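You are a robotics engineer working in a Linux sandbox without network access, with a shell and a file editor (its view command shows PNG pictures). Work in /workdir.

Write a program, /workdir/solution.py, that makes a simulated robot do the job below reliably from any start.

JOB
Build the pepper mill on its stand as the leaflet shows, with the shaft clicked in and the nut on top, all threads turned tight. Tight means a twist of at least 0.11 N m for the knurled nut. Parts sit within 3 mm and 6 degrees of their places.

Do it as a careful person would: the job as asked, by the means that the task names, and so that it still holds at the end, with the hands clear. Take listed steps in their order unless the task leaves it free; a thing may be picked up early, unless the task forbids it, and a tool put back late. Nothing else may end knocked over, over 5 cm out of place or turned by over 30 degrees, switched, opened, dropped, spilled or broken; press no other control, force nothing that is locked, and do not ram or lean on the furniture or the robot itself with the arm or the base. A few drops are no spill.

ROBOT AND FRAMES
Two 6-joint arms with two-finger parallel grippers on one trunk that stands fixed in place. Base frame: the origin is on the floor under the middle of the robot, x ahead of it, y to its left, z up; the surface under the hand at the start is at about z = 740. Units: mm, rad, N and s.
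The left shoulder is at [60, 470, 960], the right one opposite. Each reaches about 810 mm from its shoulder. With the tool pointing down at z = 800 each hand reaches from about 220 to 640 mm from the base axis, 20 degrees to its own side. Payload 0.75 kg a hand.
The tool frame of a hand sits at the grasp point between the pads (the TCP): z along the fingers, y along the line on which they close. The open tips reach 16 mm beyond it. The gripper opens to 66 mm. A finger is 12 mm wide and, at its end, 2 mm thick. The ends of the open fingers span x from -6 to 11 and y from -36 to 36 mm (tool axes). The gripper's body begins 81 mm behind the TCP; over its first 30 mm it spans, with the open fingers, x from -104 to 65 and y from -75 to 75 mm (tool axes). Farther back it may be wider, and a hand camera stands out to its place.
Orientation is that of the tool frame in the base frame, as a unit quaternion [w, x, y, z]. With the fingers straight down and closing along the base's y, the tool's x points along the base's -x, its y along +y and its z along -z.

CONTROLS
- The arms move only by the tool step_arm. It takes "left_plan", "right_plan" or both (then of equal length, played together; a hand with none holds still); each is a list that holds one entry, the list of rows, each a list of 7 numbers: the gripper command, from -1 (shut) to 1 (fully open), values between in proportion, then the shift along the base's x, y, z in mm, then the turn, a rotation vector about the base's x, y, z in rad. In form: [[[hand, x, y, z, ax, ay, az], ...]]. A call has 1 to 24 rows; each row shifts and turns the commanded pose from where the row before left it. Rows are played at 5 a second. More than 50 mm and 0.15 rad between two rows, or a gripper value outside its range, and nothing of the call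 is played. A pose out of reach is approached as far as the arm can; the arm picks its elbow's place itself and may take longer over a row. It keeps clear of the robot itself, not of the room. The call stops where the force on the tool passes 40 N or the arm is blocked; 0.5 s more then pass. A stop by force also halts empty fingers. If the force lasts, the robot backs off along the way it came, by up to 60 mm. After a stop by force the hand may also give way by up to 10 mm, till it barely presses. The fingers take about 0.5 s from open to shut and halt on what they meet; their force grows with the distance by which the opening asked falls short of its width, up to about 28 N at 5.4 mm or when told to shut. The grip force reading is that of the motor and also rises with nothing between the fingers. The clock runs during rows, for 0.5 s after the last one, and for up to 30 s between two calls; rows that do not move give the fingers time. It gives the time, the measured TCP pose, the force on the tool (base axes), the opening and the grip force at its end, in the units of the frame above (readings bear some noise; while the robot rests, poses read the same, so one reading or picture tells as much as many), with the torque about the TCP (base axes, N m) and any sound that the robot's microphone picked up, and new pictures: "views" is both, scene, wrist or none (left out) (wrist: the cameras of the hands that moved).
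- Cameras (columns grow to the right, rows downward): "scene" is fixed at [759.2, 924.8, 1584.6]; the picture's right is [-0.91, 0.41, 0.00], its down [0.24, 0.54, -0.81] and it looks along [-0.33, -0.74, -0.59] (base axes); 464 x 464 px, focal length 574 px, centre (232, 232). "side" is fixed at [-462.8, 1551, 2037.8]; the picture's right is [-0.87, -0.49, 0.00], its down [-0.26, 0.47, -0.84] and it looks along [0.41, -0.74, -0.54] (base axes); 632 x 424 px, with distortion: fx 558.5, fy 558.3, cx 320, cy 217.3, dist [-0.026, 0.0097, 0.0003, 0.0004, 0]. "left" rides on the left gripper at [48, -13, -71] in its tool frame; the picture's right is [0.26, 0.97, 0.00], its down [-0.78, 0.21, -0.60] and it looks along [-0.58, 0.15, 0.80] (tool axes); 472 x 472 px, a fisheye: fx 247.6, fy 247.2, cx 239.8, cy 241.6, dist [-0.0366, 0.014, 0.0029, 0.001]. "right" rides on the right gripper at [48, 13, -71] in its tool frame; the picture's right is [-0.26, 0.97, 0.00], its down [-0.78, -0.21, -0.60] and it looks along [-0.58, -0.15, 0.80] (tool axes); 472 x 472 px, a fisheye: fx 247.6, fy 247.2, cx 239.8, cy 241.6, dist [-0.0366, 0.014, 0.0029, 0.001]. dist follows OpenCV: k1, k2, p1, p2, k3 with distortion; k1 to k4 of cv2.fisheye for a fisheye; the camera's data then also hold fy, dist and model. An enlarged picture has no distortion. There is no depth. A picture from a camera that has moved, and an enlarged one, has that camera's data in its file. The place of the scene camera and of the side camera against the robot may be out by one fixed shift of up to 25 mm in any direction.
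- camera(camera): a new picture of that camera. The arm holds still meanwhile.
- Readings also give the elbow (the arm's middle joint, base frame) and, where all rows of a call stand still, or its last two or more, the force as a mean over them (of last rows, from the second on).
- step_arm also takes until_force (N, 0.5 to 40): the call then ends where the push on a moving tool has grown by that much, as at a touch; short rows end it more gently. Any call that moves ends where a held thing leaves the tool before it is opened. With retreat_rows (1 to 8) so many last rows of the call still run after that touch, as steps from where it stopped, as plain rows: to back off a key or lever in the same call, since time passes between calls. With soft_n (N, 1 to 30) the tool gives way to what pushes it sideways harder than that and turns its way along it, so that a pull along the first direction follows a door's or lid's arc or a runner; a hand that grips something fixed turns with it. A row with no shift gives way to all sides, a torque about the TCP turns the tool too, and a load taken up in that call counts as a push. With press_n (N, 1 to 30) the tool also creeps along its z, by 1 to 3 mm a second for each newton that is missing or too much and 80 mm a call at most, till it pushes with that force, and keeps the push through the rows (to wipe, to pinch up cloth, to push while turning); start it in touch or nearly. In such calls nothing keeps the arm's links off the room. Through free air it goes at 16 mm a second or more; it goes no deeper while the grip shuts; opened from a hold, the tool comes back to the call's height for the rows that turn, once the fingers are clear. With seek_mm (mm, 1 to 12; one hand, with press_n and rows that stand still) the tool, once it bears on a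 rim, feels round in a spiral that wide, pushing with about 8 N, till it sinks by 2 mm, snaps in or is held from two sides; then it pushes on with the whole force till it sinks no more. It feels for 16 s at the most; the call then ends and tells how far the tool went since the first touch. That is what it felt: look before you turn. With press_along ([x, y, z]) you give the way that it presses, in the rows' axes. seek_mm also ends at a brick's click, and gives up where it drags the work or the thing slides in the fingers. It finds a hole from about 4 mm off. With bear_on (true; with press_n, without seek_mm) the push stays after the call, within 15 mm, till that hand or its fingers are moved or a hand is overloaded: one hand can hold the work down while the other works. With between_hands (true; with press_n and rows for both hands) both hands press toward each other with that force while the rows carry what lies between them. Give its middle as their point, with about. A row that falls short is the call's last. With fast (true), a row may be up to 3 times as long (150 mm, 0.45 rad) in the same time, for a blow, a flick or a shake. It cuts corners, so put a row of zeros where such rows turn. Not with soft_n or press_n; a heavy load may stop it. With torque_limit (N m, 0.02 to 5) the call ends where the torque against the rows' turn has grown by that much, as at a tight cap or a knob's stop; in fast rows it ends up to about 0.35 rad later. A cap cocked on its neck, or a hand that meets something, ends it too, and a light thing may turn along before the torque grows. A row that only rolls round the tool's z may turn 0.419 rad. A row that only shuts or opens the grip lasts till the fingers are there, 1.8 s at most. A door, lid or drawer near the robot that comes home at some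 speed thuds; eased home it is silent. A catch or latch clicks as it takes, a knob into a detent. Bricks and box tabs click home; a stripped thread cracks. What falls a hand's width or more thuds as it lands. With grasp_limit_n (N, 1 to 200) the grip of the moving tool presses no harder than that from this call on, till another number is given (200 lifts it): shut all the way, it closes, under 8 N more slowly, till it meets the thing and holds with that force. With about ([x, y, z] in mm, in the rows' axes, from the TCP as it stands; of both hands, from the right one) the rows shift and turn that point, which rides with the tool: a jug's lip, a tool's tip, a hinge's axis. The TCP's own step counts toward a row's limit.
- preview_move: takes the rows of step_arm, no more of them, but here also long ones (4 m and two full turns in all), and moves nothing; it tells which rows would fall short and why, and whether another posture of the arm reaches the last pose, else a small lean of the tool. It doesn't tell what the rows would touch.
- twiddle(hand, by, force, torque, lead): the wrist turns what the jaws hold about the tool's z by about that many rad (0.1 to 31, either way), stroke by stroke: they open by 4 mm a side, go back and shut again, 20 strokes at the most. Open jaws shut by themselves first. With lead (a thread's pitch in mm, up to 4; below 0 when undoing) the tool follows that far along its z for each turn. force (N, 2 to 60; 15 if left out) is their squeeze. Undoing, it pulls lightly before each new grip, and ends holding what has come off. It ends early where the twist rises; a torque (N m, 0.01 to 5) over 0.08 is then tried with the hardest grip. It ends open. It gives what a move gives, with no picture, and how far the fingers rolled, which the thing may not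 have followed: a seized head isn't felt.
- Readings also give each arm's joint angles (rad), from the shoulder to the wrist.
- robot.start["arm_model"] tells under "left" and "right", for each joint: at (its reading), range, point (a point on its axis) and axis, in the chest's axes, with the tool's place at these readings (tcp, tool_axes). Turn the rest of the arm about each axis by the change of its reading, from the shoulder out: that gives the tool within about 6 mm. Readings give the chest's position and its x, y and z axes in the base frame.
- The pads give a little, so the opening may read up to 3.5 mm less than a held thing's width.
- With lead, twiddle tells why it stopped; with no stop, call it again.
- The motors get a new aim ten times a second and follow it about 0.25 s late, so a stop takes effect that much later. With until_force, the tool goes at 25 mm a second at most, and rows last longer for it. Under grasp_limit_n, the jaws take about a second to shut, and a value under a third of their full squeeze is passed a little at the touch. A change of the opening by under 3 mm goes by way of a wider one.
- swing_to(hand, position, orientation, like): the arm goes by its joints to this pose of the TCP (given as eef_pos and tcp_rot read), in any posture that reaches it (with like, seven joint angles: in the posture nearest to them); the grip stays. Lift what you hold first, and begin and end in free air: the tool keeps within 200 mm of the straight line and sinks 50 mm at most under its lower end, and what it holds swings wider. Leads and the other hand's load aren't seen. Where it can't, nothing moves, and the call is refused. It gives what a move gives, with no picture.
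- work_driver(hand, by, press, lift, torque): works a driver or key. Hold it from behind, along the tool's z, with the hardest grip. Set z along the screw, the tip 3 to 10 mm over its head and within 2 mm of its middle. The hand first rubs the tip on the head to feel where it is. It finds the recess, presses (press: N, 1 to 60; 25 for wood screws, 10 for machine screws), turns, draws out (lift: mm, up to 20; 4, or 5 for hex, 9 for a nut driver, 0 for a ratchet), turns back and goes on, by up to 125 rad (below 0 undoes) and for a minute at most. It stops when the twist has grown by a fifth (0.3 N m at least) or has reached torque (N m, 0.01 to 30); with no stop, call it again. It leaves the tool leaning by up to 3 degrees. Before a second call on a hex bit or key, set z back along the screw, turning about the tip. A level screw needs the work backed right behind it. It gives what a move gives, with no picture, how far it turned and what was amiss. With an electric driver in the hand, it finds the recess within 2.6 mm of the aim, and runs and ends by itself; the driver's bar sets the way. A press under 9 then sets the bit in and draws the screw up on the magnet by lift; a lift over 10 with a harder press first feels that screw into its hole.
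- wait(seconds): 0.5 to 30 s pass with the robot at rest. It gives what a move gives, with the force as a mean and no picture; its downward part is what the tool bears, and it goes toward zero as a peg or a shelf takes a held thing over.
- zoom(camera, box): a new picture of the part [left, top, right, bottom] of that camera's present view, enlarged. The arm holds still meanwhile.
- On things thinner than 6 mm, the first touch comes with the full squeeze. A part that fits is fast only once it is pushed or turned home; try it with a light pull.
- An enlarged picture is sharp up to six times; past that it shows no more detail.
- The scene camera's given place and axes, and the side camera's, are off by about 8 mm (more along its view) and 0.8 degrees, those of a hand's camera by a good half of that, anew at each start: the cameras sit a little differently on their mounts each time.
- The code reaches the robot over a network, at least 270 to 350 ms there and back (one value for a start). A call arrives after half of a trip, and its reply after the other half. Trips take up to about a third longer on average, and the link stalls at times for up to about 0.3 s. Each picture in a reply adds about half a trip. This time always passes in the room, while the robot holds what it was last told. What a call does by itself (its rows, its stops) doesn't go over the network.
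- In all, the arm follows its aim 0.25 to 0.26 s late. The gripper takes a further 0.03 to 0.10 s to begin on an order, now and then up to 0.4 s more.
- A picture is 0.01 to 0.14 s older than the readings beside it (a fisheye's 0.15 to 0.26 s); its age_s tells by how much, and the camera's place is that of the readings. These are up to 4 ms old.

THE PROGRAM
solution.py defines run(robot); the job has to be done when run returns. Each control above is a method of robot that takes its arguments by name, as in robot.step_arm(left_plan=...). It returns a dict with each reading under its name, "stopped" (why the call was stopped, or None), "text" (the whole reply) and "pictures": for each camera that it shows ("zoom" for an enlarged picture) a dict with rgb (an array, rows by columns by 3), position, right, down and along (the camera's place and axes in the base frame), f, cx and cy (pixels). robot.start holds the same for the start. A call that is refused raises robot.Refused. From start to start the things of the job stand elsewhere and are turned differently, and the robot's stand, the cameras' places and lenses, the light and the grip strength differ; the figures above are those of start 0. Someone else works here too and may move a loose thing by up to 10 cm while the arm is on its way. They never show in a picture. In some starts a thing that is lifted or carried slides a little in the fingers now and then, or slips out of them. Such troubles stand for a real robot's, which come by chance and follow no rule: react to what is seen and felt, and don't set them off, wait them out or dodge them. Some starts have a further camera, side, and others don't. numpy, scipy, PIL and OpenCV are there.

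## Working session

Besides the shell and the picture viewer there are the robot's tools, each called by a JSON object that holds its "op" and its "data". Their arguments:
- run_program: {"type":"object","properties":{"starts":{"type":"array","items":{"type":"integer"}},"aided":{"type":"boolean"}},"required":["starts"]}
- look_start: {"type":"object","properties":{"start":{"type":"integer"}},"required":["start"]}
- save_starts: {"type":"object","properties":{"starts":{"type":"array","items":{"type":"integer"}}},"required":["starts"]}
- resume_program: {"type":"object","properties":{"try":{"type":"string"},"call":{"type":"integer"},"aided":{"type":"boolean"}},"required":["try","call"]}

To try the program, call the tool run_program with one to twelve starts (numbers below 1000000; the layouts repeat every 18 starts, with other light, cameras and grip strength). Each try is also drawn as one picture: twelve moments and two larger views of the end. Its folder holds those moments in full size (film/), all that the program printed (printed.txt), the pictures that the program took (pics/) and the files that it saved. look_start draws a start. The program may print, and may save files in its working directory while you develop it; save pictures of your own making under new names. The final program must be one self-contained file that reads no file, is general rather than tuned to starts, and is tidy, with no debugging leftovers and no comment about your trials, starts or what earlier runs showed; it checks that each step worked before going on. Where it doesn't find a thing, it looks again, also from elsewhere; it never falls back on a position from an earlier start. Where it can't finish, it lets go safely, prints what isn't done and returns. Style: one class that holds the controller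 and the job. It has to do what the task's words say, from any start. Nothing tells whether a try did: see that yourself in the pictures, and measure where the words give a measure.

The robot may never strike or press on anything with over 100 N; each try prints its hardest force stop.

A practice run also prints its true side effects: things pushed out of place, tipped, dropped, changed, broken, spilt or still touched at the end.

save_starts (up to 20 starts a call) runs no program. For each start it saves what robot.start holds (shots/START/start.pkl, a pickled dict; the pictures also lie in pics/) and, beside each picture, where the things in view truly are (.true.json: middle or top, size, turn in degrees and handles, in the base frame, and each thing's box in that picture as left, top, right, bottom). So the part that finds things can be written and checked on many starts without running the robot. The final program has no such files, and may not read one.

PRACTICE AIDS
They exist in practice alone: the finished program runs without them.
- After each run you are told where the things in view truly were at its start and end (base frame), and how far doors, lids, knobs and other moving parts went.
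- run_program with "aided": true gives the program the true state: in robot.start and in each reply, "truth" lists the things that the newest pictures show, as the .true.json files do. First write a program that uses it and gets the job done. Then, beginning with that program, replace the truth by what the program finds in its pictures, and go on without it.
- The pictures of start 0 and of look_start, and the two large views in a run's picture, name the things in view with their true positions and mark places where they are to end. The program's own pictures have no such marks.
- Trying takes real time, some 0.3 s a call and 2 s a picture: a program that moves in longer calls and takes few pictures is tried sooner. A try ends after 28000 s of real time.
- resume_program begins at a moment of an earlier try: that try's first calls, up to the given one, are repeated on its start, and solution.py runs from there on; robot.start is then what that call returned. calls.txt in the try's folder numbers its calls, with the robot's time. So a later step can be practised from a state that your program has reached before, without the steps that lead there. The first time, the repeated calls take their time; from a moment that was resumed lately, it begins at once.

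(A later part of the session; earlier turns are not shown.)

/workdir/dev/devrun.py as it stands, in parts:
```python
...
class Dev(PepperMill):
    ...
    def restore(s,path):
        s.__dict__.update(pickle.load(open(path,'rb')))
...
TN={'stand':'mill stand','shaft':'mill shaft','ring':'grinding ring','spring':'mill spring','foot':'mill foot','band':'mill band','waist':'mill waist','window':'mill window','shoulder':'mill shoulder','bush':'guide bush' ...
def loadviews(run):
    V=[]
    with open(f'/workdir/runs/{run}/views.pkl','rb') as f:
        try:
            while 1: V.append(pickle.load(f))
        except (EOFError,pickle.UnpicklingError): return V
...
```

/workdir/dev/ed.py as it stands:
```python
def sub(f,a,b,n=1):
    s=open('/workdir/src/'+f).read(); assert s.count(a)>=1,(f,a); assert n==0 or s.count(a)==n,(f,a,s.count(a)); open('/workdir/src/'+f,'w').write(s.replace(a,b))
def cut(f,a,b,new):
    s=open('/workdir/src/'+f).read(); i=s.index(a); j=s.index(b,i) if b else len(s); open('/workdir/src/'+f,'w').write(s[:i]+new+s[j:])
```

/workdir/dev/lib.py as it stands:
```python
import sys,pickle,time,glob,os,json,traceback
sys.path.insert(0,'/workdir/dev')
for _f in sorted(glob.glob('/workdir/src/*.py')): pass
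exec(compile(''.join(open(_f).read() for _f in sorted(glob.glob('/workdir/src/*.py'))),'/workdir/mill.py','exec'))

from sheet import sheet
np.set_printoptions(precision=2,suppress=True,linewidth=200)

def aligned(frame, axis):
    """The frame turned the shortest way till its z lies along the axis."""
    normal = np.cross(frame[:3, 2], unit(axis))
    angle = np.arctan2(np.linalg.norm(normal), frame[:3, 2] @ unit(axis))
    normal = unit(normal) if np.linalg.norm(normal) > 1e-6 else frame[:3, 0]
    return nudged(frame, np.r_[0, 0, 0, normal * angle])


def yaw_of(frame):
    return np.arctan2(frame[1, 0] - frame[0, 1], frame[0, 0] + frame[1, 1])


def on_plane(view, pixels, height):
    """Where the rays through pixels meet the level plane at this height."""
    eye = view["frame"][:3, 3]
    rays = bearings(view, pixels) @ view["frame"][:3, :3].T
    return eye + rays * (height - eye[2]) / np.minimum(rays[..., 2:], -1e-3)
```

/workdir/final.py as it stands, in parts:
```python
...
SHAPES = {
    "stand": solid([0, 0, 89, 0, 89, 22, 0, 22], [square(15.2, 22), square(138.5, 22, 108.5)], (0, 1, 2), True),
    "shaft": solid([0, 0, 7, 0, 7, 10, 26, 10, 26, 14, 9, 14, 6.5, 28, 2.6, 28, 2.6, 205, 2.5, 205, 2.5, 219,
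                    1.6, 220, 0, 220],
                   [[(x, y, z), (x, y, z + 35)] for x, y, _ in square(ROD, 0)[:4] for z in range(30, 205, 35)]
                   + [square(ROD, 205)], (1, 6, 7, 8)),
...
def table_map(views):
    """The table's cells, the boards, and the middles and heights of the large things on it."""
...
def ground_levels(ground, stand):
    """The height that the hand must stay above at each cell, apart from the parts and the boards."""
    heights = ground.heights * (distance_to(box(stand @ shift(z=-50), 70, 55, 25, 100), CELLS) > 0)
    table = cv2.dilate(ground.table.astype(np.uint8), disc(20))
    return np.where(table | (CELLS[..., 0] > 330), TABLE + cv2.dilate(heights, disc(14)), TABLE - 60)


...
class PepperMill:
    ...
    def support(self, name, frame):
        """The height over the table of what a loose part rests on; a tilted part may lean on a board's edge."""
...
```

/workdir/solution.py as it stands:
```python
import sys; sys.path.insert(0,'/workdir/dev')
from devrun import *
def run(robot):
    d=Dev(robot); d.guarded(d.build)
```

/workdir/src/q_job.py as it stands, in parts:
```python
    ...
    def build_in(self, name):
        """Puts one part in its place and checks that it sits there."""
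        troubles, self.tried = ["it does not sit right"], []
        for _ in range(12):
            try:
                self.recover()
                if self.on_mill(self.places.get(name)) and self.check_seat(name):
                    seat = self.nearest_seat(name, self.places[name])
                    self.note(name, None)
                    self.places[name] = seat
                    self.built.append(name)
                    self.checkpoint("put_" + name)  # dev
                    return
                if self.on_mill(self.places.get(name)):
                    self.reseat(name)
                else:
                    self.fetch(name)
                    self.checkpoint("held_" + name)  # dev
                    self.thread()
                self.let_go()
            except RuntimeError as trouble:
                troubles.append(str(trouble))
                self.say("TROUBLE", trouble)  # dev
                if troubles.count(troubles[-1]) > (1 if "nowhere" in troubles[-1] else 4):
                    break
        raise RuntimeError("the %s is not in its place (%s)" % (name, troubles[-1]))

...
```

```bash
cd /workdir && cat src/a_geo.py src/f_plan.py src/d_parts.py
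```

```text
"""Builds the pepper mill with two soft arms and their hand cameras.

Lengths are in mm. A pose is a 4 x 4 matrix in the base frame.
"""
import contextlib
import itertools
import re
from types import SimpleNamespace

import cv2
import numpy as np
from scipy import ndimage
from scipy.optimize import linear_sum_assignment
from scipy.spatial import ConvexHull
from scipy.spatial.transform import Rotation

HANDS = ("left", "right")
OTHER = {"left": "right", "right": "left"}
SIDE = {"left": -1.0, "right": 1.0}
UP = np.array([0.0, 0.0, 1.0])

cv2.setNumThreads(1)

# ------------------------------------------------------------------ geometry


def unit(v):
    v = np.asarray(v, float)
    return v / (np.linalg.norm(v, axis=-1, keepdims=True) + 1e-12)


def pose(place=(0, 0, 0), turn=(0, 0, 0)):
    """The pose with this place and this rotation vector."""
    out = np.eye(4)
    out[:3, :3] = cv2.Rodrigues(np.array(turn, float))[0]
    out[:3, 3] = place
    return out


def turn_of(frame):
    return Rotation.from_matrix(frame[..., :3, :3]).as_rotvec()


def spin(axis, angle):
    """Turns about a coordinate axis, one for each angle."""
    angle = np.asarray(angle, float)
    out = np.zeros(angle.shape + (4, 4)) + np.eye(4)
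    i, j = (axis + 1) % 3, (axis + 2) % 3
    out[..., i, i] = out[..., j, j] = np.cos(angle)
    out[..., j, i] = np.sin(angle)
    out[..., i, j] = -np.sin(angle)
    return out


def shift(x=0.0, y=0.0, z=0.0):
    out = np.eye(4)
    out[:3, 3] = x, y, z
    return out


def inverse(frame):
    return np.linalg.inv(frame)


def apply(frame, points):
    return np.asarray(points, float) @ np.swapaxes(frame[..., :3, :3], -1, -2) + (
        frame[..., None, :3, 3] if frame.ndim > 2 else frame[:3, 3])


def nudged(frame, step):
    """The frame shifted by step[:3] and turned about its own origin by step[3:]."""
    out = pose(turn=step[3:]) @ frame
    out[:3, 3] = frame[:3, 3] + step[:3]
    return out


def gap(start, end):
    """The step that nudges start to end."""
    return np.r_[end[:3, 3] - start[:3, 3], turn_of(end @ inverse(start))]


def between(start, end, count):
    step = gap(start, end)
    return np.array([nudged(start, step * k / count) for k in range(1, count + 1)])


def lean_of(frame):
    return np.degrees(np.arccos(np.clip(frame[2, 2], -1, 1)))


def levelled(frame, height):
    """The frame laid flat at this height."""
    return shift(*frame[:2, 3], height) @ spin(2, np.arctan2(frame[1, 0], frame[0, 0]))


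def wrap(angle, period=2 * np.pi):
    return (angle + period / 2) % period - period / 2


def skew(v):
    return np.cross(np.eye(3), v[..., None, :])


def hand_turn(heading, lean, camera_on_top=True):
    """Fingers down, then leant by so many degrees toward the heading (rad)."""
    down = spin(2, heading) @ spin(1, np.pi - np.radians(lean))
    return down @ spin(2, np.pi) if camera_on_top else down


# ------------------------------------------------------------------ the arms

UPPER_ARM = np.array([59.55, 0.0, 300.0])
FOREARM = 300.0
HAND_LENGTH = 199.7
JOINT_LOW = np.array([-3.054, -1.815, 0.035, -3.054, -1.832, -3.054])
JOINT_HIGH = np.array([3.054, 1.221, 3.106, 3.054, 2.199, 3.054])
MAX_OPENING = 66.0


def shoulder_of(hand):
    return np.array([60.0, -470.0 * SIDE[hand], 960.0])


def links(hand, q):
    """Frames of the upper arm, the forearm, the wrist and the tool."""
    q = np.asarray(q, float)
    side = SIDE[hand]
    upper = shift(*shoulder_of(hand)) @ spin(2, side * q[..., 0]) @ spin(1, q[..., 1])
    fore = upper @ shift(*UPPER_ARM) @ spin(1, q[..., 2])
    wrist = fore @ shift(z=FOREARM) @ spin(2, side * q[..., 3]) @ spin(1, q[..., 4])
    return upper, fore, wrist, wrist @ spin(2, side * q[..., 5]) @ shift(z=HAND_LENGTH)


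def forward(hand, q):
    return links(hand, q)[3]


def solve_joints(hand, tool, flip):
    """Joint angles for tool poses, with the wrist bent as flip (1 or -1) says; NaN out of reach."""
    side, length = SIDE[hand], np.linalg.norm(UPPER_ARM)
    crank = np.arctan2(UPPER_ARM[0], UPPER_ARM[2])
    wrist = tool[..., :3, 3] - tool[..., :3, 2] * HAND_LENGTH - shoulder_of(hand)
    cosine = ((wrist ** 2).sum(-1) - length ** 2 - FOREARM ** 2) / (2 * length * FOREARM)
    elbow = np.arccos(np.where(np.abs(cosine) < 1, cosine, np.nan))
    lift = np.arctan2(np.hypot(wrist[..., 0], wrist[..., 1]), wrist[..., 2])
    lift = lift - np.arctan2(FOREARM * np.sin(elbow), length + FOREARM * np.cos(elbow))
    yaw = np.arctan2(wrist[..., 1], wrist[..., 0])
    rest = spin(1, -lift - elbow) @ spin(2, -yaw) @ tool
    return np.stack([
        side * yaw, lift - crank, elbow + crank,
        side * np.arctan2(flip * rest[..., 1, 2], flip * rest[..., 0, 2]),
        flip * np.arccos(np.clip(rest[..., 2, 2], -1, 1)),
        side * np.arctan2(flip * rest[..., 2, 1], -flip * rest[..., 2, 0])], -1)


def within_range(q, margin=0.08):
    return ((q > JOINT_LOW + margin) & (q < JOINT_HIGH - margin)).all(-1)


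def loads(hand, q):
    """The lever of the hand's weight about each joint, in units of 100 mm."""
    upper, fore, wrist, tool = links(hand, q)
    weight = tool[..., :3, 3] - 100 * tool[..., :3, 2] - 30 * tool[..., :3, 0]
    hinges = [(upper, 1), (fore, 1), (fore, 2), (wrist, 1), (tool, 2)]
    levers = [np.cross(weight - f[..., :3, 3], f[..., :3, k])[..., 2] / 100 for f, k in hinges]
    return np.stack([0 * levers[0]] + levers, -1) * [1, 1, 1, SIDE[hand], 1, SIDE[hand]]


def dead_band(hand, q):
    """Middle and half width of the range in which each joint rests beside its command."""
    load = loads(hand, q)
    middle = load * [0, 4.4, 2.2, 2.0, 2.0, 2.0]
    half = np.abs(load) * [0, 3.9, 1.9, 0, 0, 0] + [2.3, 0, 0, 2.8, 4.0, 3.0]
    return middle / 1000, half / 1000


# ------------------------------------------------------------------ cameras


def camera_frame(picture):
    frame = np.eye(4)
    u, _, v = np.linalg.svd(np.stack([picture[k] for k in ("right", "down", "along")], 1))
    frame[:3, :3] = u @ v
    frame[:3, 3] = picture["position"]
    return frame


def fisheye_radius(angle, dist):
    return angle * (1 + sum(k * angle ** (2 * n + 2) for n, k in enumerate(dist)))


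def project(view, points):
    """Pixels (column, row) of points in the base frame."""
    frame = view["frame"]
    local = (np.asarray(points, float) - frame[:3, 3]) @ frame[:3, :3]
    if view.get("model") == "fisheye":
        off = np.linalg.norm(local[..., :2], axis=-1, keepdims=True) + 1e-9
        angle = np.minimum(np.arctan2(off, local[..., 2:]), 1.5)
        flat = local[..., :2] / off * fisheye_radius(angle, view["dist"])
    else:
        flat = local[..., :2] / np.maximum(local[..., 2:], 1e-3)
    return flat * [view["f"], view.get("fy", view["f"])] + [view["cx"] - 0.5, view["cy"] - 0.5]


def bearings(view, pixels):
    """Unit rays through pixels, in the camera's axes."""
    flat = np.asarray(pixels, float) - [view["cx"] - 0.5, view["cy"] - 0.5]
    flat = flat / [view["f"], view.get("fy", view["f"])]
    if view.get("model") != "fisheye":
        return unit(np.concatenate([flat, np.ones_like(flat[..., :1])], -1))
    radius = np.linalg.norm(flat, axis=-1, keepdims=True) + 1e-9
    angle = radius
    for _ in range(6):
        angle = angle * radius / fisheye_radius(angle, view["dist"])
    return np.concatenate([flat / radius * np.sin(angle), np.cos(angle)], -1)


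def sample(image, pixels):
    """The image's values at pixels (an array of rows by columns by 2)."""
    return cv2.remap(image, pixels.astype(np.float32), None, cv2.INTER_LINEAR,
                     borderMode=cv2.BORDER_REPLICATE)


# ------------------------------------------------------------------ grips and clearance

PAD_MIDDLE = np.array([2.5, 0.0, 6.0])
# Width where the pads take each part, the height of that place, and how far the tips may reach past it.
GRIPS = {"shaft": (ROD, 0, 0), "ring": (32, 9, 7), "spring": (12, 13, 11), "foot": (56.4, 22, 13),
         "band": (55.6, 7, 5), "waist": (48, 22, 14), "window": (53.6, 16, 12), "shoulder": (56.2, 10, 8),
         "bush": (39, 14, 5), "plate": (13.8, 9, 5), "head": (56, 18, 12), "nut": (21.8, 9, 7)}
LEANS = (0, 12, 24, 34, 40, 42, 44, 46, 54, 62, 70, 80, 90, 100, 112, 124, 136, 146, 158, 170)
KEYED = ("shaft", "plate")
HOVER = 70.0
# Turning the nut: the turn of one row, the opening, the tips' height over its base, and that of a hand clear of it.
NUT_STEP, NUT_OPENING, NUT_BITE, NUT_HOVER = np.radians(7.5), 35.0, 4.0, 26.0


def widest(name):
    """The most that can lie between the fingers that hold a part."""
    return ROD if name == "shaft" else 2 * SHAPES[name].radius


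def openings_for(name, frame):
    """How far the fingers open to take a part at this pose: as a rule, and where room is short."""
    roomy = {"shaft": 24.0, "spring": 23.0}.get(name, widest(name) + 16)
    tight = (GRIPS[name][0] if name == "plate" and lean_of(frame) < 45 else widest(name)) + 9
    return sorted({min(roomy, MAX_OPENING), min(tight, MAX_OPENING)}, reverse=True)


def backed_off(tools, distance, tall):
    """The hand on its way to a grip: above it, or behind it where something tall stands there."""
    way = -UP if tall else unit(tools[..., 2, :3] * [1, 0, 1])
    out = tools.copy()
    out[..., :3, 3] += distance * (tools[..., :3, :3] @ way[..., None])[..., 0]
    return out


def hand_spheres(opening):
    """Rows of (x, y, z in the tool's frame, radius, doubt) that cover the hand."""
    share = np.array([0, 0.05, 0.11, 0.19, 0.3, 0.45, 0.6, 0.8, 1])[:, None, None]
    finger = FINGER[:4] * (1 - share) + FINGER[4:] * share + [0, opening / 2 + 1, 0]
    finger = np.vstack([finger.reshape(-1, 3), (finger[:, 1] + finger[:, 3]) / 2])
    rail = [(x, y, -95, 16) for x in (-12, 14) for y in np.linspace(-60, 60, 5)]
    lens = [(x, y, z, 0) for x, z in ((54, -66), (65, -81), (50, -96)) for y in np.linspace(-28, 28, 9)]
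    housing = [(x, y, z, 0) for x, z in ((-104, -96), (-111, -117), (-84, -102), (-65, -109), (-72, -140))
               for y in (-22, 0, 22)]
    wrist = [(0, 0, z, 42) for z in (-135, -165, -200)]
    return np.array([(x, side * y, z, 0, 1.5 - z / 33) for x, y, z in finger for side in (1, -1)]
                    + [(*sphere, 3.0) for sphere in rail + lens + housing + wrist])


def part_spheres(name, frame):
    """The same for a part at this pose in the tool's frame."""
    shape = SHAPES[name]
    r, z = shape.outline.T
    rims = revolved(r[r > 0.8 * shape.radius, None], z[r > 0.8 * shape.radius, None], RING[::8]).reshape(-1, 3)
    points = apply(frame, np.vstack([rims, revolved(0, np.linspace(0, shape.height, 12), 0)]))
    return np.hstack([points, np.tile([3.0, 2.0], (len(points), 1))])


def part_obstacles(name, frame):
    shape = SHAPES[name]
    if name == "stand":
        return [box(frame, 70, 55, 2, shape.height)]
    if name == "shaft":
        return [box(frame, 0, 0, 3.7, shape.height), box(frame, 0, 0, 11, 30), box(frame @ shift(z=10), 0, 0, 28, 4)]
    r, z = shape.outline.T
    return [box(frame, 0, 0, shape.radius + 2, z[r > 0.85 * shape.radius].max()),
            box(frame, 0, 0, 0.8 * shape.radius, shape.height)]


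def from_body(points):
    """How far points lie from the robot's own deck, its mast and the feet of its arms."""
    x, y, z = np.moveaxis(points, -1, 0)
    deck = np.hypot(np.maximum(x - 184, 0), np.maximum(z - 848, 0))
    feet = np.hypot(np.maximum(np.hypot(x - 60, np.abs(y) - 470) - 120, 0), np.maximum(z - 990, 0))
    return np.minimum(np.minimum(deck, feet), np.hypot(x + 50, y) - 100)


def grips_on(name, final):
    """The ways to hold a part, before turning about its axis: (cost, the tool's pose in the part's frame).

    For the final move the shaft is best held low and steeply, so that it can be pressed home.
    """
    _, height, bite = GRIPS[name]
    ways = []
    for lean in sorted({sign * lean for lean in LEANS for sign in (1, -1)}):
        along, across = np.cos(np.radians(lean)), max(abs(np.sin(np.radians(lean))), 0.01)
        # Rows of: cost, a height on the part's axis, and how far the tips reach past that point.
        if name == "shaft":
            places = [((z / 30 + (abs(lean) - 42) / 16) * (1 + 2 * final) + 0.5 * (10.5 - depth), z, depth)
                      for z in range(47, 104 if final else 132, 14) for depth in (10.5, 6)[:2 - final]
                      if 42 <= abs(lean) <= (80 if final else 100)]
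        else:
            deep = min(bite + 2.5, 10.5)
            to_corner = deep * abs(along) + 5.5 * across
            places = [(30 * (1 - share) ** 2, height + (to_corner - share * bite) * np.clip(1.5 * along, -1, 1), deep)
                      for share in (1, 0.8, 0.6)]
            depth = (SHAPES[name].radius - 1.4 - 7.5 * abs(along)) / across
            if across > 0.6 and depth < deep:
                other = (height + 4, depth) if name == "spring" else (height, depth - 2.5)
                places += [(6 - depth / 2, height, depth), (7 - depth / 2, *other)]
        for cost, z, depth in places:
            ways.append((cost + (6 if final else 2) * (lean < 0),
                         shift(z=z) @ hand_turn(0, lean) @ shift(-PAD_MIDDLE[0], 0, depth - FINGER[0, 2])))
    return ways


def nut_grip(lean):
    """The tool's pose on the nut for turning it, leant by so many degrees."""
    return shift(z=NUT_BITE) @ hand_turn(0, lean) @ shift(4 * np.clip(lean / 35, -1, 1) - 3.6, 0, -16.3)


def posture_cost(q):
    """How awkward these joint angles are; infinite where the arm cannot take them."""
    with np.errstate(invalid="ignore"):
        room = np.minimum(q - JOINT_LOW, JOINT_HIGH - q)
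        cost = (np.exp((0.3 - room) / 0.1).sum(-1) * 0.3 + 3 * np.exp((0.55 - q[..., 2]) / 0.15)
                + 3 * np.exp((0.3 - np.abs(q[..., 4])) / 0.12) + 0.25 * q[..., 3] ** 2)
        return np.where(within_range(q) & (q[..., 2] > 0.42) & (np.abs(q[..., 4]) > 0.2), cost, np.inf)


# ------------------------------------------------------------------ the parts

TABLE = 740.0
BOARD = 10.0
STAND = 22.0
SOCKET = [16.7, 5, 20.8, 5, 20.8, 0]
ROD = 5.2


def spigot(z):
    return [20.3, z, 20.3, z + 4, 19.3, z + 5, 16.7, z + 5]


SHAPES = {
    "stand": solid([0, 0, 89, 0, 89, 22, 0, 22], [square(15.2, 22), square(138.5, 22, 108.5)], (0, 1, 2), True),
    "shaft": solid([0, 0, 7, 0, 7, 10, 26, 10, 26, 14, 9, 14, 6.5, 28, 2.6, 28, 2.6, 205, 2.5, 205, 2.5, 219,
                    1.6, 220, 0, 220],
                   [[(x, y, z), (x, y, z + 35)] for x, y, _ in square(ROD, 0)[:4] for z in range(30, 205, 35)]
                   + [square(ROD, 205)], (1, 6, 7, 8)),
    "ring": solid([9.5, 0.9, 12, 0, 13.5, 0, 16, 0.9, 16, 13.1, 13.5, 14, 12, 14, 9.5, 13.1]),
    "spring": solid([4.5, 0.5, 5.9, 0.5, 5.9, 20.3, 4.5, 20.3]),
    "foot": solid([16.7, 0, 27.8, 0, 28.2, 4, 28.2, 25, 27.4, 32, 25.7, 35, 23.7, 36] + spigot(36)),
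    "band": solid(SOCKET + [26, 0, 27.3, 2.5, 27.8, 7, 27.3, 11, 25.8, 13.6] + spigot(14)),
    "waist": solid(SOCKET + [26.6, 0, 23.4, 10, 22.3, 22.5, 23.1, 35, 25.7, 45] + spigot(45)),
    "window": solid(SOCKET + [26.8, 0, 26.8, 24, 20.3, 24, 20.3, 29, 16.7, 29], clear=True),
    "shoulder": solid(SOCKET + [26.7, 0, 27.7, 5, 28.1, 10, 27.5, 18, 25.4, 26, 23.2, 29, 21.3, 30, 17.7, 30,
                                16.7, 29]),
    "bush": solid([4.1, 0, 15.6, 0, 15.6, 8, 19.5, 8, 19.5, 15.3, 18, 16, 4.1, 16]),
    "plate": solid([2.8, 0, 13, 0, 13, 3, 7, 3, 7, 11.6, 5.5, 12, 2.8, 12], [square(5.7, 12), square(5.7, 0)], (6,)),
    "head": solid([4, 5, 14, 5, 14, 0, 20, 0, 24.3, 4.5, 26.9, 12, 27.9, 19, 27.2, 27.5, 24.6, 34, 20.4, 40,
                   14, 44.3, 9, 46, 4, 46]),
    "nut": solid([2.7, 1.2, 3.8, 0, 7, 0, 7, 3.8, 10.8, 3.8, 10.8, 12.8, 10, 13.2, 9, 16.2, 4.6, 17.6, 0, 18,
                  0, 12, 2.7, 12]),
}
# The order of the leaflet, and how high each part sits on the shaft (the shaft: on the stand).
SEATS = {"shaft": 12, "ring": 14, "spring": 28, "foot": 14, "band": 50, "waist": 64, "window": 109,
         "shoulder": 133, "bush": 155, "plate": 171, "head": 163, "nut": 209}
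# The parts that fit the shaft closely, and how far over their base the bore begins.
BORES = {"spring": 0, "bush": 0, "plate": 0, "head": 12}
TIP = solid([0, 185, 2.6, 185, 2.6, 205, 2.5, 205, 2.5, 219, 1.6, 220, 0, 220],
            [[(x, y, 185), (x, y, 205)] for x, y, _ in square(ROD, 0)[:4]] + [square(ROD, 205)], (0, 1, 2))
HOLE = solid([0, 0, 11, 0, 11, 22, 0, 22], [square(15.2, 22)], (0, 1, 2), True)
# The window's upper half: through the lower one, the edges of the waist show.
WINDOW_TOP = solid([16.7, 10, 26.8, 10, 26.8, 24, 20.3, 24, 20.3, 29, 16.7, 29], plain=(0,), clear=True)
COIL_PITCH = 2.95
# The turns of a lying spring seem so much higher than they are.
COIL_RISE = 4.0
THREAD_PITCH = 0.8
# How high over its seat the nut rests on the start of the thread.
THREAD_START = 4.5
# The shaft as it blocks the view.
SCREEN = solid([0, 8, 27, 8, 27, 16, 10, 16, 5.5, 32, 5.5, 222, 0, 222])
BOARD_EDGES = solid([0, 0, 175, 0, 175, BOARD, 0, BOARD], [square(300, BOARD, 180)], (0, 1, 2), True)
BLOCK_EDGES = solid([0, 0, 40, 0, 40, 12, 0, 12], [square(56, 12), square(15.2, 12)], (0, 1, 2), True)
# What stands on the works board: place, half width and height.
BOARD_FITTINGS = ((103, 43, 28, 12), (104, -42, 2, 12), (-94, -48, 3, 12))

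# Brightness, redness and blueness of each part against the table, and how widely they vary.
COLOURS = {
    "stand": (-0.27, -0.19, 0.25, 1), "shaft": (-0.05, -0.15, 0.18, 2), "ring": (0.22, -0.135, 0.16, 1),
    "spring": (-0.2, -0.1, 0.14, 1.2), "foot": (-0.52, 0.06, 0.03, 1.2), "band": (0.27, -0.04, -0.04, 1),
    "waist": (-0.55, 0.38, -0.2, 1.2), "window": (0.33, -0.07, 0.115, 1), "shoulder": (-0.45, 0.19, 0.28, 1.3),
    "bush": (-0.7, -0.155, 0.2, 1), "plate": (-0.15, 0.09, -0.72, 1.2), "head": (-0.2, 0.38, -0.2, 1),
    "nut": (0.0, -0.14, 0.18, 1.2)}
# The edge score of a good match, from afar and from near by.
GOOD_SCORES = {
    "stand": (0.5, 0.38), "shaft": (0.38, 0.38), "ring": (0.49, 0.38), "spring": (0.36, 0.25), "foot": (0.33, 0.34),
    "band": (0.36, 0.33), "waist": (0.34, 0.31), "window": (0.19, 0.22), "shoulder": (0.36, 0.3), "bush": (0.5, 0.33),
    "plate": (0.4, 0.33), "head": (0.39, 0.29), "nut": (0.39, 0.25)}

# The least match from near by for which a part counts as found.
LEAST_MATCH = {"stand": 0.55, "shaft": 0.55, "nut": 0.35, "window": 0.22}
# The tilts at which some parts rest on two of their rims.
RIM_TILTS = {"plate": [124], "nut": [45], "bush": [64]}

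SEARCH_ORDER = ("ring", "bush", "plate", "shoulder", "head", "waist", "band", "foot", "stand", "shaft", "window",
                "nut", "spring")
# The score of a sighting that was measured from near by.
MEASURED = 2.0
```

```bash
cd /workdir && cat dev/t_why.py dev/devrun.py; sed -n 330,487p src/e_find.py
```

```text
from devrun import *
class O(Dev):
    def __init__(s,ck): s.restore(ck); s.reading={}
    def say(s,*a): print(*a)
run,ck,n,x,y,z,lvl=sys.argv[1:8]
d=O('/workdir/runs/%s/%s.ck'%(run,ck)); d.tried=[]
F=shift(float(x),float(y),float(z)); d.places[n]=F; print('level was',d.table_level); d.table_level=float(lvl)
for b in d.ground.boards: print(b.low.round(),b.high.round())
print({k:v[:3,3].round().tolist() for k,v in d.places.items()})
print(d.ground.levels[cell_of(F[:3,3])])
g,_=d.grips_for(n,d.seats(n),40,False)
op=openings_for(n,F)[-1]; sp=hand_spheres(op)
for h in HANDS:
    tools=(F@g).reshape(-1,4,4); q=d.joints_for(h,tools,1); pc=posture_cost(q)
    lean=(180-np.degrees(np.arccos(tools[:,2,2].clip(-1,1))))*np.sign(tools[:,2,0])
    for L in (0,24,42,46):
        ok=(pc<20)&(np.abs(np.abs(lean)-L)<1)
        if not ok.any(): continue
        room=d.clearance(h,q[ok],sp,[n]); i=room.argmax(); t=tools[ok][i]
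        P=apply(t,sp[:,:3]); r=(d.distance(P,[n])-sp[:,3])/sp[:,4]; j=r.argmin()
        print(h,L,ok.sum(),'%.1f %.1f'%(room[i],r[j]),sp[j,:4],P[j].round())
im=np.clip((d.ground.levels-TABLE+60)*1.5,0,255).astype(np.uint8); cv2.imwrite('v/a.png',cv2.resize(im,None,fx=1,fy=1))
from lib import *
import traceback
cv2.setNumThreads(1)
LIMIT=[4800]
def light(v): return {k:x for k,x in v.items() if isinstance(k,str) and k not in('slopes','maps','free')}
class Dev(PepperMill):
    def __init__(s,robot,ck=None):
        s.nview=0; s.truth={t['name']:t for t in robot.start.get('truth',[])}; s.out=open('log.txt','w',buffering=1); s.vf=open('views.pkl','wb'); s.t0=time.time(); s.n=0
        if ck: s.robot=robot; s.reading=robot.start; s.restore(ck)
        else: super().__init__(robot)
    def say(s,*a): print('[%d %.0fs]'%(s.n,s.reading['time_s']),*a,file=s.out)
    def call(s,control,**kw):
        if time.time()-s.t0>LIMIT[0]: s.say('TIME UP'); raise KeyboardInterrupt
        try: r=super().call(control,**kw); s.n+=1
        except RuntimeError as e: s.n+=1; s.say('REFUSED',control,e,np.round(kw.get('position',0)),np.round(kw.get('like',0),2),s.joints('left'),s.joints('right')); raise
        for t in r.get('truth',[]) or []: s.truth[t['name']]=t
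        if r.get('stopped'): s.say('STOPPED',control,r['stopped'])
        if 'left_eef_pos' in r:
            extra=[l for l in r['text'].split('\n') if not l.startswith(('left_','right_','time_s','chest','left joints','right joints'))]
            if extra: s.say(control,extra)
        return r
    def store(s,v,**kw):
        pickle.dump(dict(light(v),truth=dict(s.truth),n=s.n,**kw),s.vf); s.vf.flush(); s.nview+=1; return s.nview-1
    def look_down(s,*a):
        v=super().look_down(*a); s.store(v); return v
    def calibrate(s):
        V=super().calibrate()
        for v in V: s.store(v)
        return V
    def seen(s,tag,name,frame,views,score,extra):
        ids=[s.store(v,fit=[(name,frame)],tag=tag) for v in views]
        if np.ndim(extra): extra=(extra*[1,1,1,57.3,57.3,57.3]).round(1)
        else: extra='%.2f'%extra
        s.say(tag,s.err(name,frame) if isinstance(name,str) else '','score %.2f'%score,extra,views[0]['hand'],'v',ids)
    def dump(s):
        import resource
        s.say('real %.0f cpu %.0f mem %.0f'%(time.time()-s.t0,time.process_time(),resource.getrusage(resource.RUSAGE_SELF).ru_maxrss/1024))
    def state(s):
        return {k:v for k,v in s.__dict__.items() if k not in('robot','out','vf','nview','t0','reading')}
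    def checkpoint(s,name):
        pickle.dump(s.state(),open(name+'.ck','wb')); s.say('CHECKPOINT',name,'real %.0f cpu %.0f'%(time.time()-s.t0,time.process_time()))
        if name=='ready': s.say([(n,round(g.score,2),(np.linalg.norm((apply(g.frame,[0,0,SHAPES[n].height/2])-s.T(TN[n]))[:2]).round() if TN[n] in s.truth else '')) for n,g in share_out(s.sightings).items()])
        if name==getattr(s,'stop_at',None): raise KeyboardInterrupt
    def restore(s,path):
        s.__dict__.update(pickle.load(open(path,'rb')))
    def T(s,name): return np.array(s.truth[name]['centre'])
    def where(s,h,tag='',goal=None):
        t=s.tool(h); r=s.reading
        s.say(tag,h,t[:3,3].round(1),'' if goal is None else (gap(goal,t)*[1,1,1,57.3,57.3,57.3]).round(1),'F',r[h+'_force'],'M',r[h+'_torque'],'o',r[h+'_opening'],r[h+'_grip_force'])
    def report(s,tag,seat):
        n=s.held.name; h=s.held.hand; t=s.truth.get(TN[n]); tr=''
        if t: tr='true %s tilt %s yaw %s'%(np.array(t['centre'])-[0,0,SHAPES[n].height/2]-(np.array(s.truth['mill stand']['centre'])+[0,0,1+(0 if n=='shaft' else SEATS[n])]),t['tilt'],t['yaw'])
        s.say(tag,n,(gap(seat,s.held_pose())*[1,1,1,57.3,57.3,57.3]).round(1),'F',s.reading[h+'_force'],'o',s.reading[h+'_opening'],tr)
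    def err(s,n,F=None):
        F=s.places[n] if F is None else F; t=s.truth.get(TN[n])
        if not t: return '%s at %s lean %.1f'%(n,F[:3,3].round(1),lean_of(F))
        return '%s e%s lean %.1f/%s'%(n,(apply(F,[0,0,SHAPES[n].height/2])-t['centre']).round(1),lean_of(F),t['tilt'])+(' yaw %.1f'%np.degrees(wrap(yaw_of(F)-np.radians(t['yaw']),np.pi/2)) if n in('shaft','plate','stand') and t['tilt']<45 else '')
    def guarded(s,f):
        try: f()
        except KeyboardInterrupt: pass
        except Exception: s.say(traceback.format_exc())
        finally: s.dump()
TN={'stand':'mill stand','shaft':'mill shaft','ring':'grinding ring','spring':'mill spring','foot':'mill foot','band':'mill band','waist':'mill waist','window':'mill window','shoulder':'mill shoulder','bush':'guide bush','plate':'drive plate','head':'mill head','nut':'knurled nut'}
def loadviews(run):
    V=[]
    with open(f'/workdir/runs/{run}/views.pkl','rb') as f:
        try:
            while 1: V.append(pickle.load(f))
        except (EOFError,pickle.UnpicklingError): return V
def nut_state(s,h):
    t=s.truth.get('knurled nut'); m=s.truth.get('mill shaft'); r=s.reading
    if not t or not m: return 'o %s F %s'%(r[h+'_opening'],r[h+'_force'])
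    return 'nut z %s tilt %s yaw %s shaft %s %s %s tip-nut %s o %s %s'%(t['centre'][2]-m['centre'][2]-108,t['tilt'],t['yaw'],m['centre'],m['tilt'],m['yaw'],(apply(s.tool(h),[3.6,0,16.3])-t['centre']).round(1),r[h+'_opening'],r[h+'_grip_force'])
Dev.nut_state=nut_state

def box(frame, half_x, half_y, radius, height):
    """An obstacle: an upright prism on a rectangle that is rounded out by the radius."""
    corners = apply(frame, list(itertools.product(*[(-size, size) for size in (half_x + radius, half_y + radius)],
                                                  (0, height))))
    return SimpleNamespace(back=inverse(frame), half=(half_x, half_y), radius=radius, height=height,
                           low=corners.min(0), high=corners.max(0))


def distance_to(obstacle, points):
    local = apply(obstacle.back, points)
    x, y = (np.abs(local[..., k]) - obstacle.half[k] for k in range(2))
    beside = np.hypot(np.maximum(x, 0), np.maximum(y, 0)) + np.minimum(np.maximum(x, y), 0) - obstacle.radius
    return np.maximum(beside, np.abs(local[..., 2] - obstacle.height / 2) - obstacle.height / 2)


def find_boards(tone, views):
    """The frames of the two boards, which are paler and yellower than the table."""
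    pale = 4 * (-tone[..., 1] - tone[..., 2]) + tone[..., 0]
    woody = (np.abs(tone[..., 1:]).max(-1) < 0.25) & (tone[..., 0] > -0.4)
    pale = np.where(woody, np.clip(pale, -0.3, 1.0), 0).astype(np.float32)
    x, y = np.indices((201, 201)) * CELL - 100 * CELL
    scores, yaws, boards = np.zeros(pale.shape), np.zeros(pale.shape), []
    for yaw in np.radians(np.arange(0, 180, 2)):
        out = np.maximum(np.abs(x * np.cos(yaw) + y * np.sin(yaw)) - 150,
                         np.abs(y * np.cos(yaw) - x * np.sin(yaw)) - 90)
        kernel = np.where(np.abs(out) < 14, -np.sign(out), 0).astype(np.float32)
        score = cv2.filter2D(pale, -1, kernel, borderType=cv2.BORDER_CONSTANT)
        scores, yaws = np.maximum(scores, score), np.where(score > scores, yaw, yaws)
    for _ in range(2):
        cell = np.unravel_index(scores.argmax(), scores.shape)
        scores[np.linalg.norm(CELLS - CELLS[cell], axis=-1) < 200] = 0
        frame = shift(*CELLS[cell][:2], TABLE) @ spin(2, yaws[cell])
        boards.append(fit(BOARD_EDGES, frame, views, level_at(TABLE), (6, 5, 4, 3, 2, 1.5, 1))[0])
    return boards


def board_obstacles(boards, views):
    """Boxes for the boards and for the fittings of the one that shows the block."""
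    nearby = np.array([(x, y, 0) for x in range(-4, 5) for y in range(-4, 5)])

    def shows_block(top):
        block = top @ shift(*BOARD_FITTINGS[0][:2])
        return sweep(BLOCK_EDGES, block, best_views(views, block[:3, 3], 2), nearby).max()

    top = max((board @ shift(z=BOARD) @ spin(2, turn) for board in boards for turn in (0, np.pi)), key=shows_block)
    return ([box(levelled(board, TABLE), 150, 90, 2, BOARD) for board in boards]
            + [box(levelled(top @ shift(x, y), TABLE + BOARD), half, half, 2, height)
               for x, y, half, height in BOARD_FITTINGS])


def table_map(views):
    """The table's cells, the boards, and the middles and heights of the large things on it."""
    tone = table_tones(views)
    wood = (np.abs(tone[..., 1:]).max(-1) < 0.14) & (tone[..., 0] > -0.7)
    broad = cv2.morphologyEx(wood.astype(np.uint8), cv2.MORPH_OPEN, disc(24))
    table = cv2.fillConvexPoly(np.zeros_like(broad), cv2.convexHull(cv2.findNonZero(broad)), 1)
    boards = board_obstacles(find_boards(tone, views), views)
    other = (~wood | (tone[..., 0] > 0.33)) & (cv2.erode(table, disc(6), borderValue=1) > 0)
    other = (other & (np.minimum(*(distance_to(board, CELLS) for board in boards[:2])) > 1)).astype(np.uint8)
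    large = cv2.morphologyEx(cv2.morphologyEx(other, cv2.MORPH_CLOSE, disc(6)), cv2.MORPH_OPEN, disc(14))
    count, labels, facts, _ = cv2.connectedComponentsWithStats(large)
    heights, middles = np.zeros(table.shape, np.float32), []
    for n in range(1, count):
        blob = labels == n
        if facts[n, cv2.CC_STAT_AREA] * CELL ** 2 > 6000:
            rise = 2.5 * CELL * ndimage.distance_transform_edt(blob) * blob[-12:].any()
            heights[blob] = np.minimum(45 + rise, 275)[blob]
            middles.append(CELLS[blob].mean(0))
    return SimpleNamespace(table=table > 0, boards=boards, heights=heights, middles=middles)


def ground_levels(ground, stand):
    """The height that the hand must stay above at each cell, apart from the parts and the boards."""
    heights = ground.heights * (distance_to(box(stand @ shift(z=-50), 70, 55, 25, 100), CELLS) > 0)
    table = cv2.dilate(ground.table.astype(np.uint8), disc(20))
    return np.where(table | (CELLS[..., 0] > 330), TABLE + cv2.dilate(heights, disc(14)), TABLE - 60)


def likely_spots(views, ground):
    """Places on the table that edges run round or that are grey, the clearest first."""
    clearness = np.zeros(CELLS.shape[:2], np.float32)
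    for view in views:
        by_x, by_y = (slope / np.float32(100) for slope in slopes_of(view))
        xx, xy, yy = [(a * b).sum(-1) * free_pixels(view) for a, b in ((by_x, by_x), (by_x, by_y), (by_y, by_y))]
        size = (view["frame"][2, 3] - TABLE - 20) / view["f"]
        y, x = np.indices((2 * int(32 / size) + 1,) * 2, np.float32) - int(32 / size)
        radius, angle = np.hypot(x, y) * size, 2 * np.arctan2(y, x)

        def mean_over(field, inner, outer, wave=1.0):
            ring = (radius >= inner) & (radius < outer)
            return cv2.filter2D(field, -1, wave * ring / ring.sum(), borderType=cv2.BORDER_CONSTANT)

        power, grey = 0.25 + xx + yy, greyness(view) * free_pixels(view)
        responses = [mean_over(grey, 0, 7) - 1.5 * mean_over(grey, 14, 22),
                     mean_over(grey, 0, 20) - 1.5 * mean_over(grey, 29, 32)]
        for inner, outer, gain in ((3, 9, 0.7), (7, 20, 1.0), (15, 30, 1.4)):
            responses.append(gain * (mean_over((xx - yy) / power, inner, outer, np.cos(angle))
                                     + mean_over(2 * xy / power, inner, outer, np.sin(angle))))
        clearness = np.fmax(clearness, on_map(view, np.max(responses, axis=0)))
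    clearness *= cv2.erode((ground.table & (ground.heights < 50)).astype(np.uint8), disc(4))
    peaks = (clearness == cv2.dilate(clearness, disc(18))) & (clearness > 0.2)
    return CELLS[peaks][np.argsort(-clearness[peaks])][:45] + [0, 0, 10]


def sightings(name, spots, views, frames):
    """Matches of a part at those of the spots that show enough of its colour."""
    found = []
    patch = np.dstack(np.meshgrid(np.arange(-24, 25, 1.5), np.arange(-24, 25, 1.5), 0))
    for spot in spots:
        sharp = best_views(views, spot, 3)
        if sharp:
            area = (colour_miss(name, tones(sharp[0], project(sharp[0], spot + patch))) < 7).sum() * 1.5 ** 2
            if area > min(0.5 * SHAPES[name].radius ** 2, 120):
                score, frame = locate(name, spot, sharp, frames, 30 if name == "shaft" else 22)
                found.append(SimpleNamespace(name=name, frame=frame, score=score))
    return [sighting for sighting in found if sighting.score > 0.2]


def covers(name, frame, spot, margin):
    """Whether the spot lies on this part, seen from above."""
    shape = SHAPES[name]
    reach = 52 if name == "stand" else shape.radius
    return np.linalg.norm((middle_of(shape, frame) - spot)[:2]) < reach + margin


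def clash(first, second):
    """Whether two sightings are of one and the same thing."""
    return any(covers(a.name, a.frame, middle_of(SHAPES[b.name], b.frame), 4)
               for a, b in ((first, second), (second, first)))


def share_out(found):
    """One sighting for each part, no two of the same thing, so that they match best in all."""
    things, best = [], {}
    for sighting in sorted(found, key=lambda sighting: -sighting.score):
        k = next((k for k, thing in enumerate(things) if clash(thing, sighting)), len(things))
        things += [sighting] * (k == len(things))
        best.setdefault((list(SHAPES).index(sighting.name), k), sighting)
    scores = np.zeros((len(SHAPES), len(things)))
    for cell, sighting in best.items():
        scores[cell] = sighting.score ** 2
    cells = zip(*linear_sum_assignment(scores, maximize=True))
    return {best[cell].name: best[cell] for cell in cells if cell in best}


def identify(names, spots, views, found):
    """Adds sightings of these parts to those found; unlikely poses are tried for those that match badly."""
    found = list(found)
    for stage, name in itertools.product((0, 1), names):
        enough = 1.5 if name == "spring" or (name, stage) == ("nut", 0) else (0.85, 0.72)[stage]
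        sure = [s for s in share_out(found).values() if s.score > enough]
        if name not in [s.name for s in sure] and stage < len(resting_poses(name)):
            vacant = [spot for spot in spots if not any(covers(s.name, s.frame, spot, 3) for s in sure)]
            found += sightings(name, vacant, views, resting_poses(name)[stage])
    return found
```

```bash
cd /workdir && cat > dev/e99.py <<'EOF'
from ed import *
sub('q_job.py','''                self.say("TROUBLE", trouble)  # dev
                if troubles.count''','''                self.say("TROUBLE", trouble)  # dev
                print("Setback with the %s: %s." % (name, trouble))
                if troubles.count''')
sub('q_job.py','''                self.say("TROUBLE", trouble)  # dev
                if not attempts_left''','''                self.say("TROUBLE", trouble)  # dev
                print("Setback in tightening: %s." % trouble)
                if not attempts_left''')
sub('q_job.py','''                    self.built.append(name)
''','''                    self.built.append(name)
                    print("The %s is on after %.0f s." % (name, self.reading["time_s"]))
''')
EOF
python3 dev/e99.py && dev/mk && python3 dev/build.py && cat > dev/t_sup.py <<'EOF'
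from devrun import *
class O(Dev):
    def __init__(s,ck): s.restore(ck); s.reading={}
    def say(s,*a): print(*a)
for run in sys.argv[1:]:
    d=O('/workdir/runs/%s/ready.ck'%run)
    V=loadviews(run)
    V=[v for v in V if 'tag' not in v][:34]
    for v in V:
        v['wood']=d.wood[v['hand']]
    t=time.time()
    g=table_map(V); g.levels=ground_levels(g,d.places['stand']); d.ground=g
    print(run,'%.0fs'%(time.time()-t),[(b.low.round().tolist(),b.high.round().tolist()) for b in g.boards[:3]])
    T=V[-1]['truth']
    print([(n,d.support(n,F),round(T[TN[n]]['centre'][2]-SHAPES[n].height/2-740) if TN[n] in T else None) for n,F in d.places.items()])
EOF
python3 dev/t_sup.py 035_start43 035_start67; ls runs | tail -12
```

```text
2343 lines; long: []
unused globals []
classes 1 unused methods []
unknown self attrs set() unread []
035_start43 4s [([413.0, -357.0, 740.0], [600.0, -52.0, 750.0]), ([407.0, 260.0, 740.0], [594.0, 566.0, 750.0]), ([520.0, -337.0, 750.0], [580.0, -277.0, 762.0])]
[('stand', np.float64(0.0), 0), ('window', np.float64(0.0), 0), ('shaft', np.float64(0.0), -115), ('bush', np.float64(0.0), 0), ('spring', np.float64(0.0), 1), ('shoulder', np.float64(10.0), 10), ('foot', np.float64(0.0), 0), ('ring', np.float64(0.0), 0), ('band', np.float64(10.0), 10), ('waist', np.float64(0.0), 6), ('nut', np.float64(0.0), 0), ('plate', np.float64(10.0), 10), ('head', np.float64(0.0), 0)]
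035_start67 4s [([369.0, -611.0, 740.0], [554.0, -307.0, 750.0]), ([381.0, 38.0, 740.0], [615.0, 369.0, 750.0]), ([474.0, -592.0, 750.0], [535.0, -532.0, 762.0])]
[('stand', np.float64(0.0), 0), ('shaft', np.float64(0.0), 0), ('nut', np.float64(0.0), 0), ('bush', np.float64(0.0), 0), ('window', np.float64(0.0), 6), ('plate', np.float64(0.0), 0), ('foot', np.float64(0.0), 0), ('shoulder', np.float64(0.0), 0), ('head', np.float64(10.0), 10), ('spring', np.float64(0.0), 1), ('band', np.float64(0.0), 0), ('waist', np.float64(10.0), 10), ('ring', np.float64(10.0), 10)]
034_start42
034_start48
035_start39
035_start40
035_start41
035_start43
035_start47
035_start52
035_start54
035_start62
035_start67
035_start74
```

```bash
cd /workdir && python3 - <<'EOF'
import sys; sys.path.insert(0,'dev')
from devrun import *
for run,n in (('035_start43','mill waist'),('035_start67','mill window')):
    V=loadviews(run); print(V[33]['truth'][n])
EOF
cp final.py solution.py; cp -r src src_bak7
```

```text
{'name': 'mill waist', 'centre': [557.0, 240.0, 771.0], 'size': [53.0, 53.0, 50.0], 'yaw': -80.0, 'tilt': 14, 'foot_top_z': [739.0, 803.0]}
{'name': 'mill window', 'centre': [594.0, 178.0, 761.0], 'size': [54.0, 54.0, 29.0], 'yaw': 27.0, 'tilt': 17, 'foot_top_z': [736.0, 786.0]}
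```

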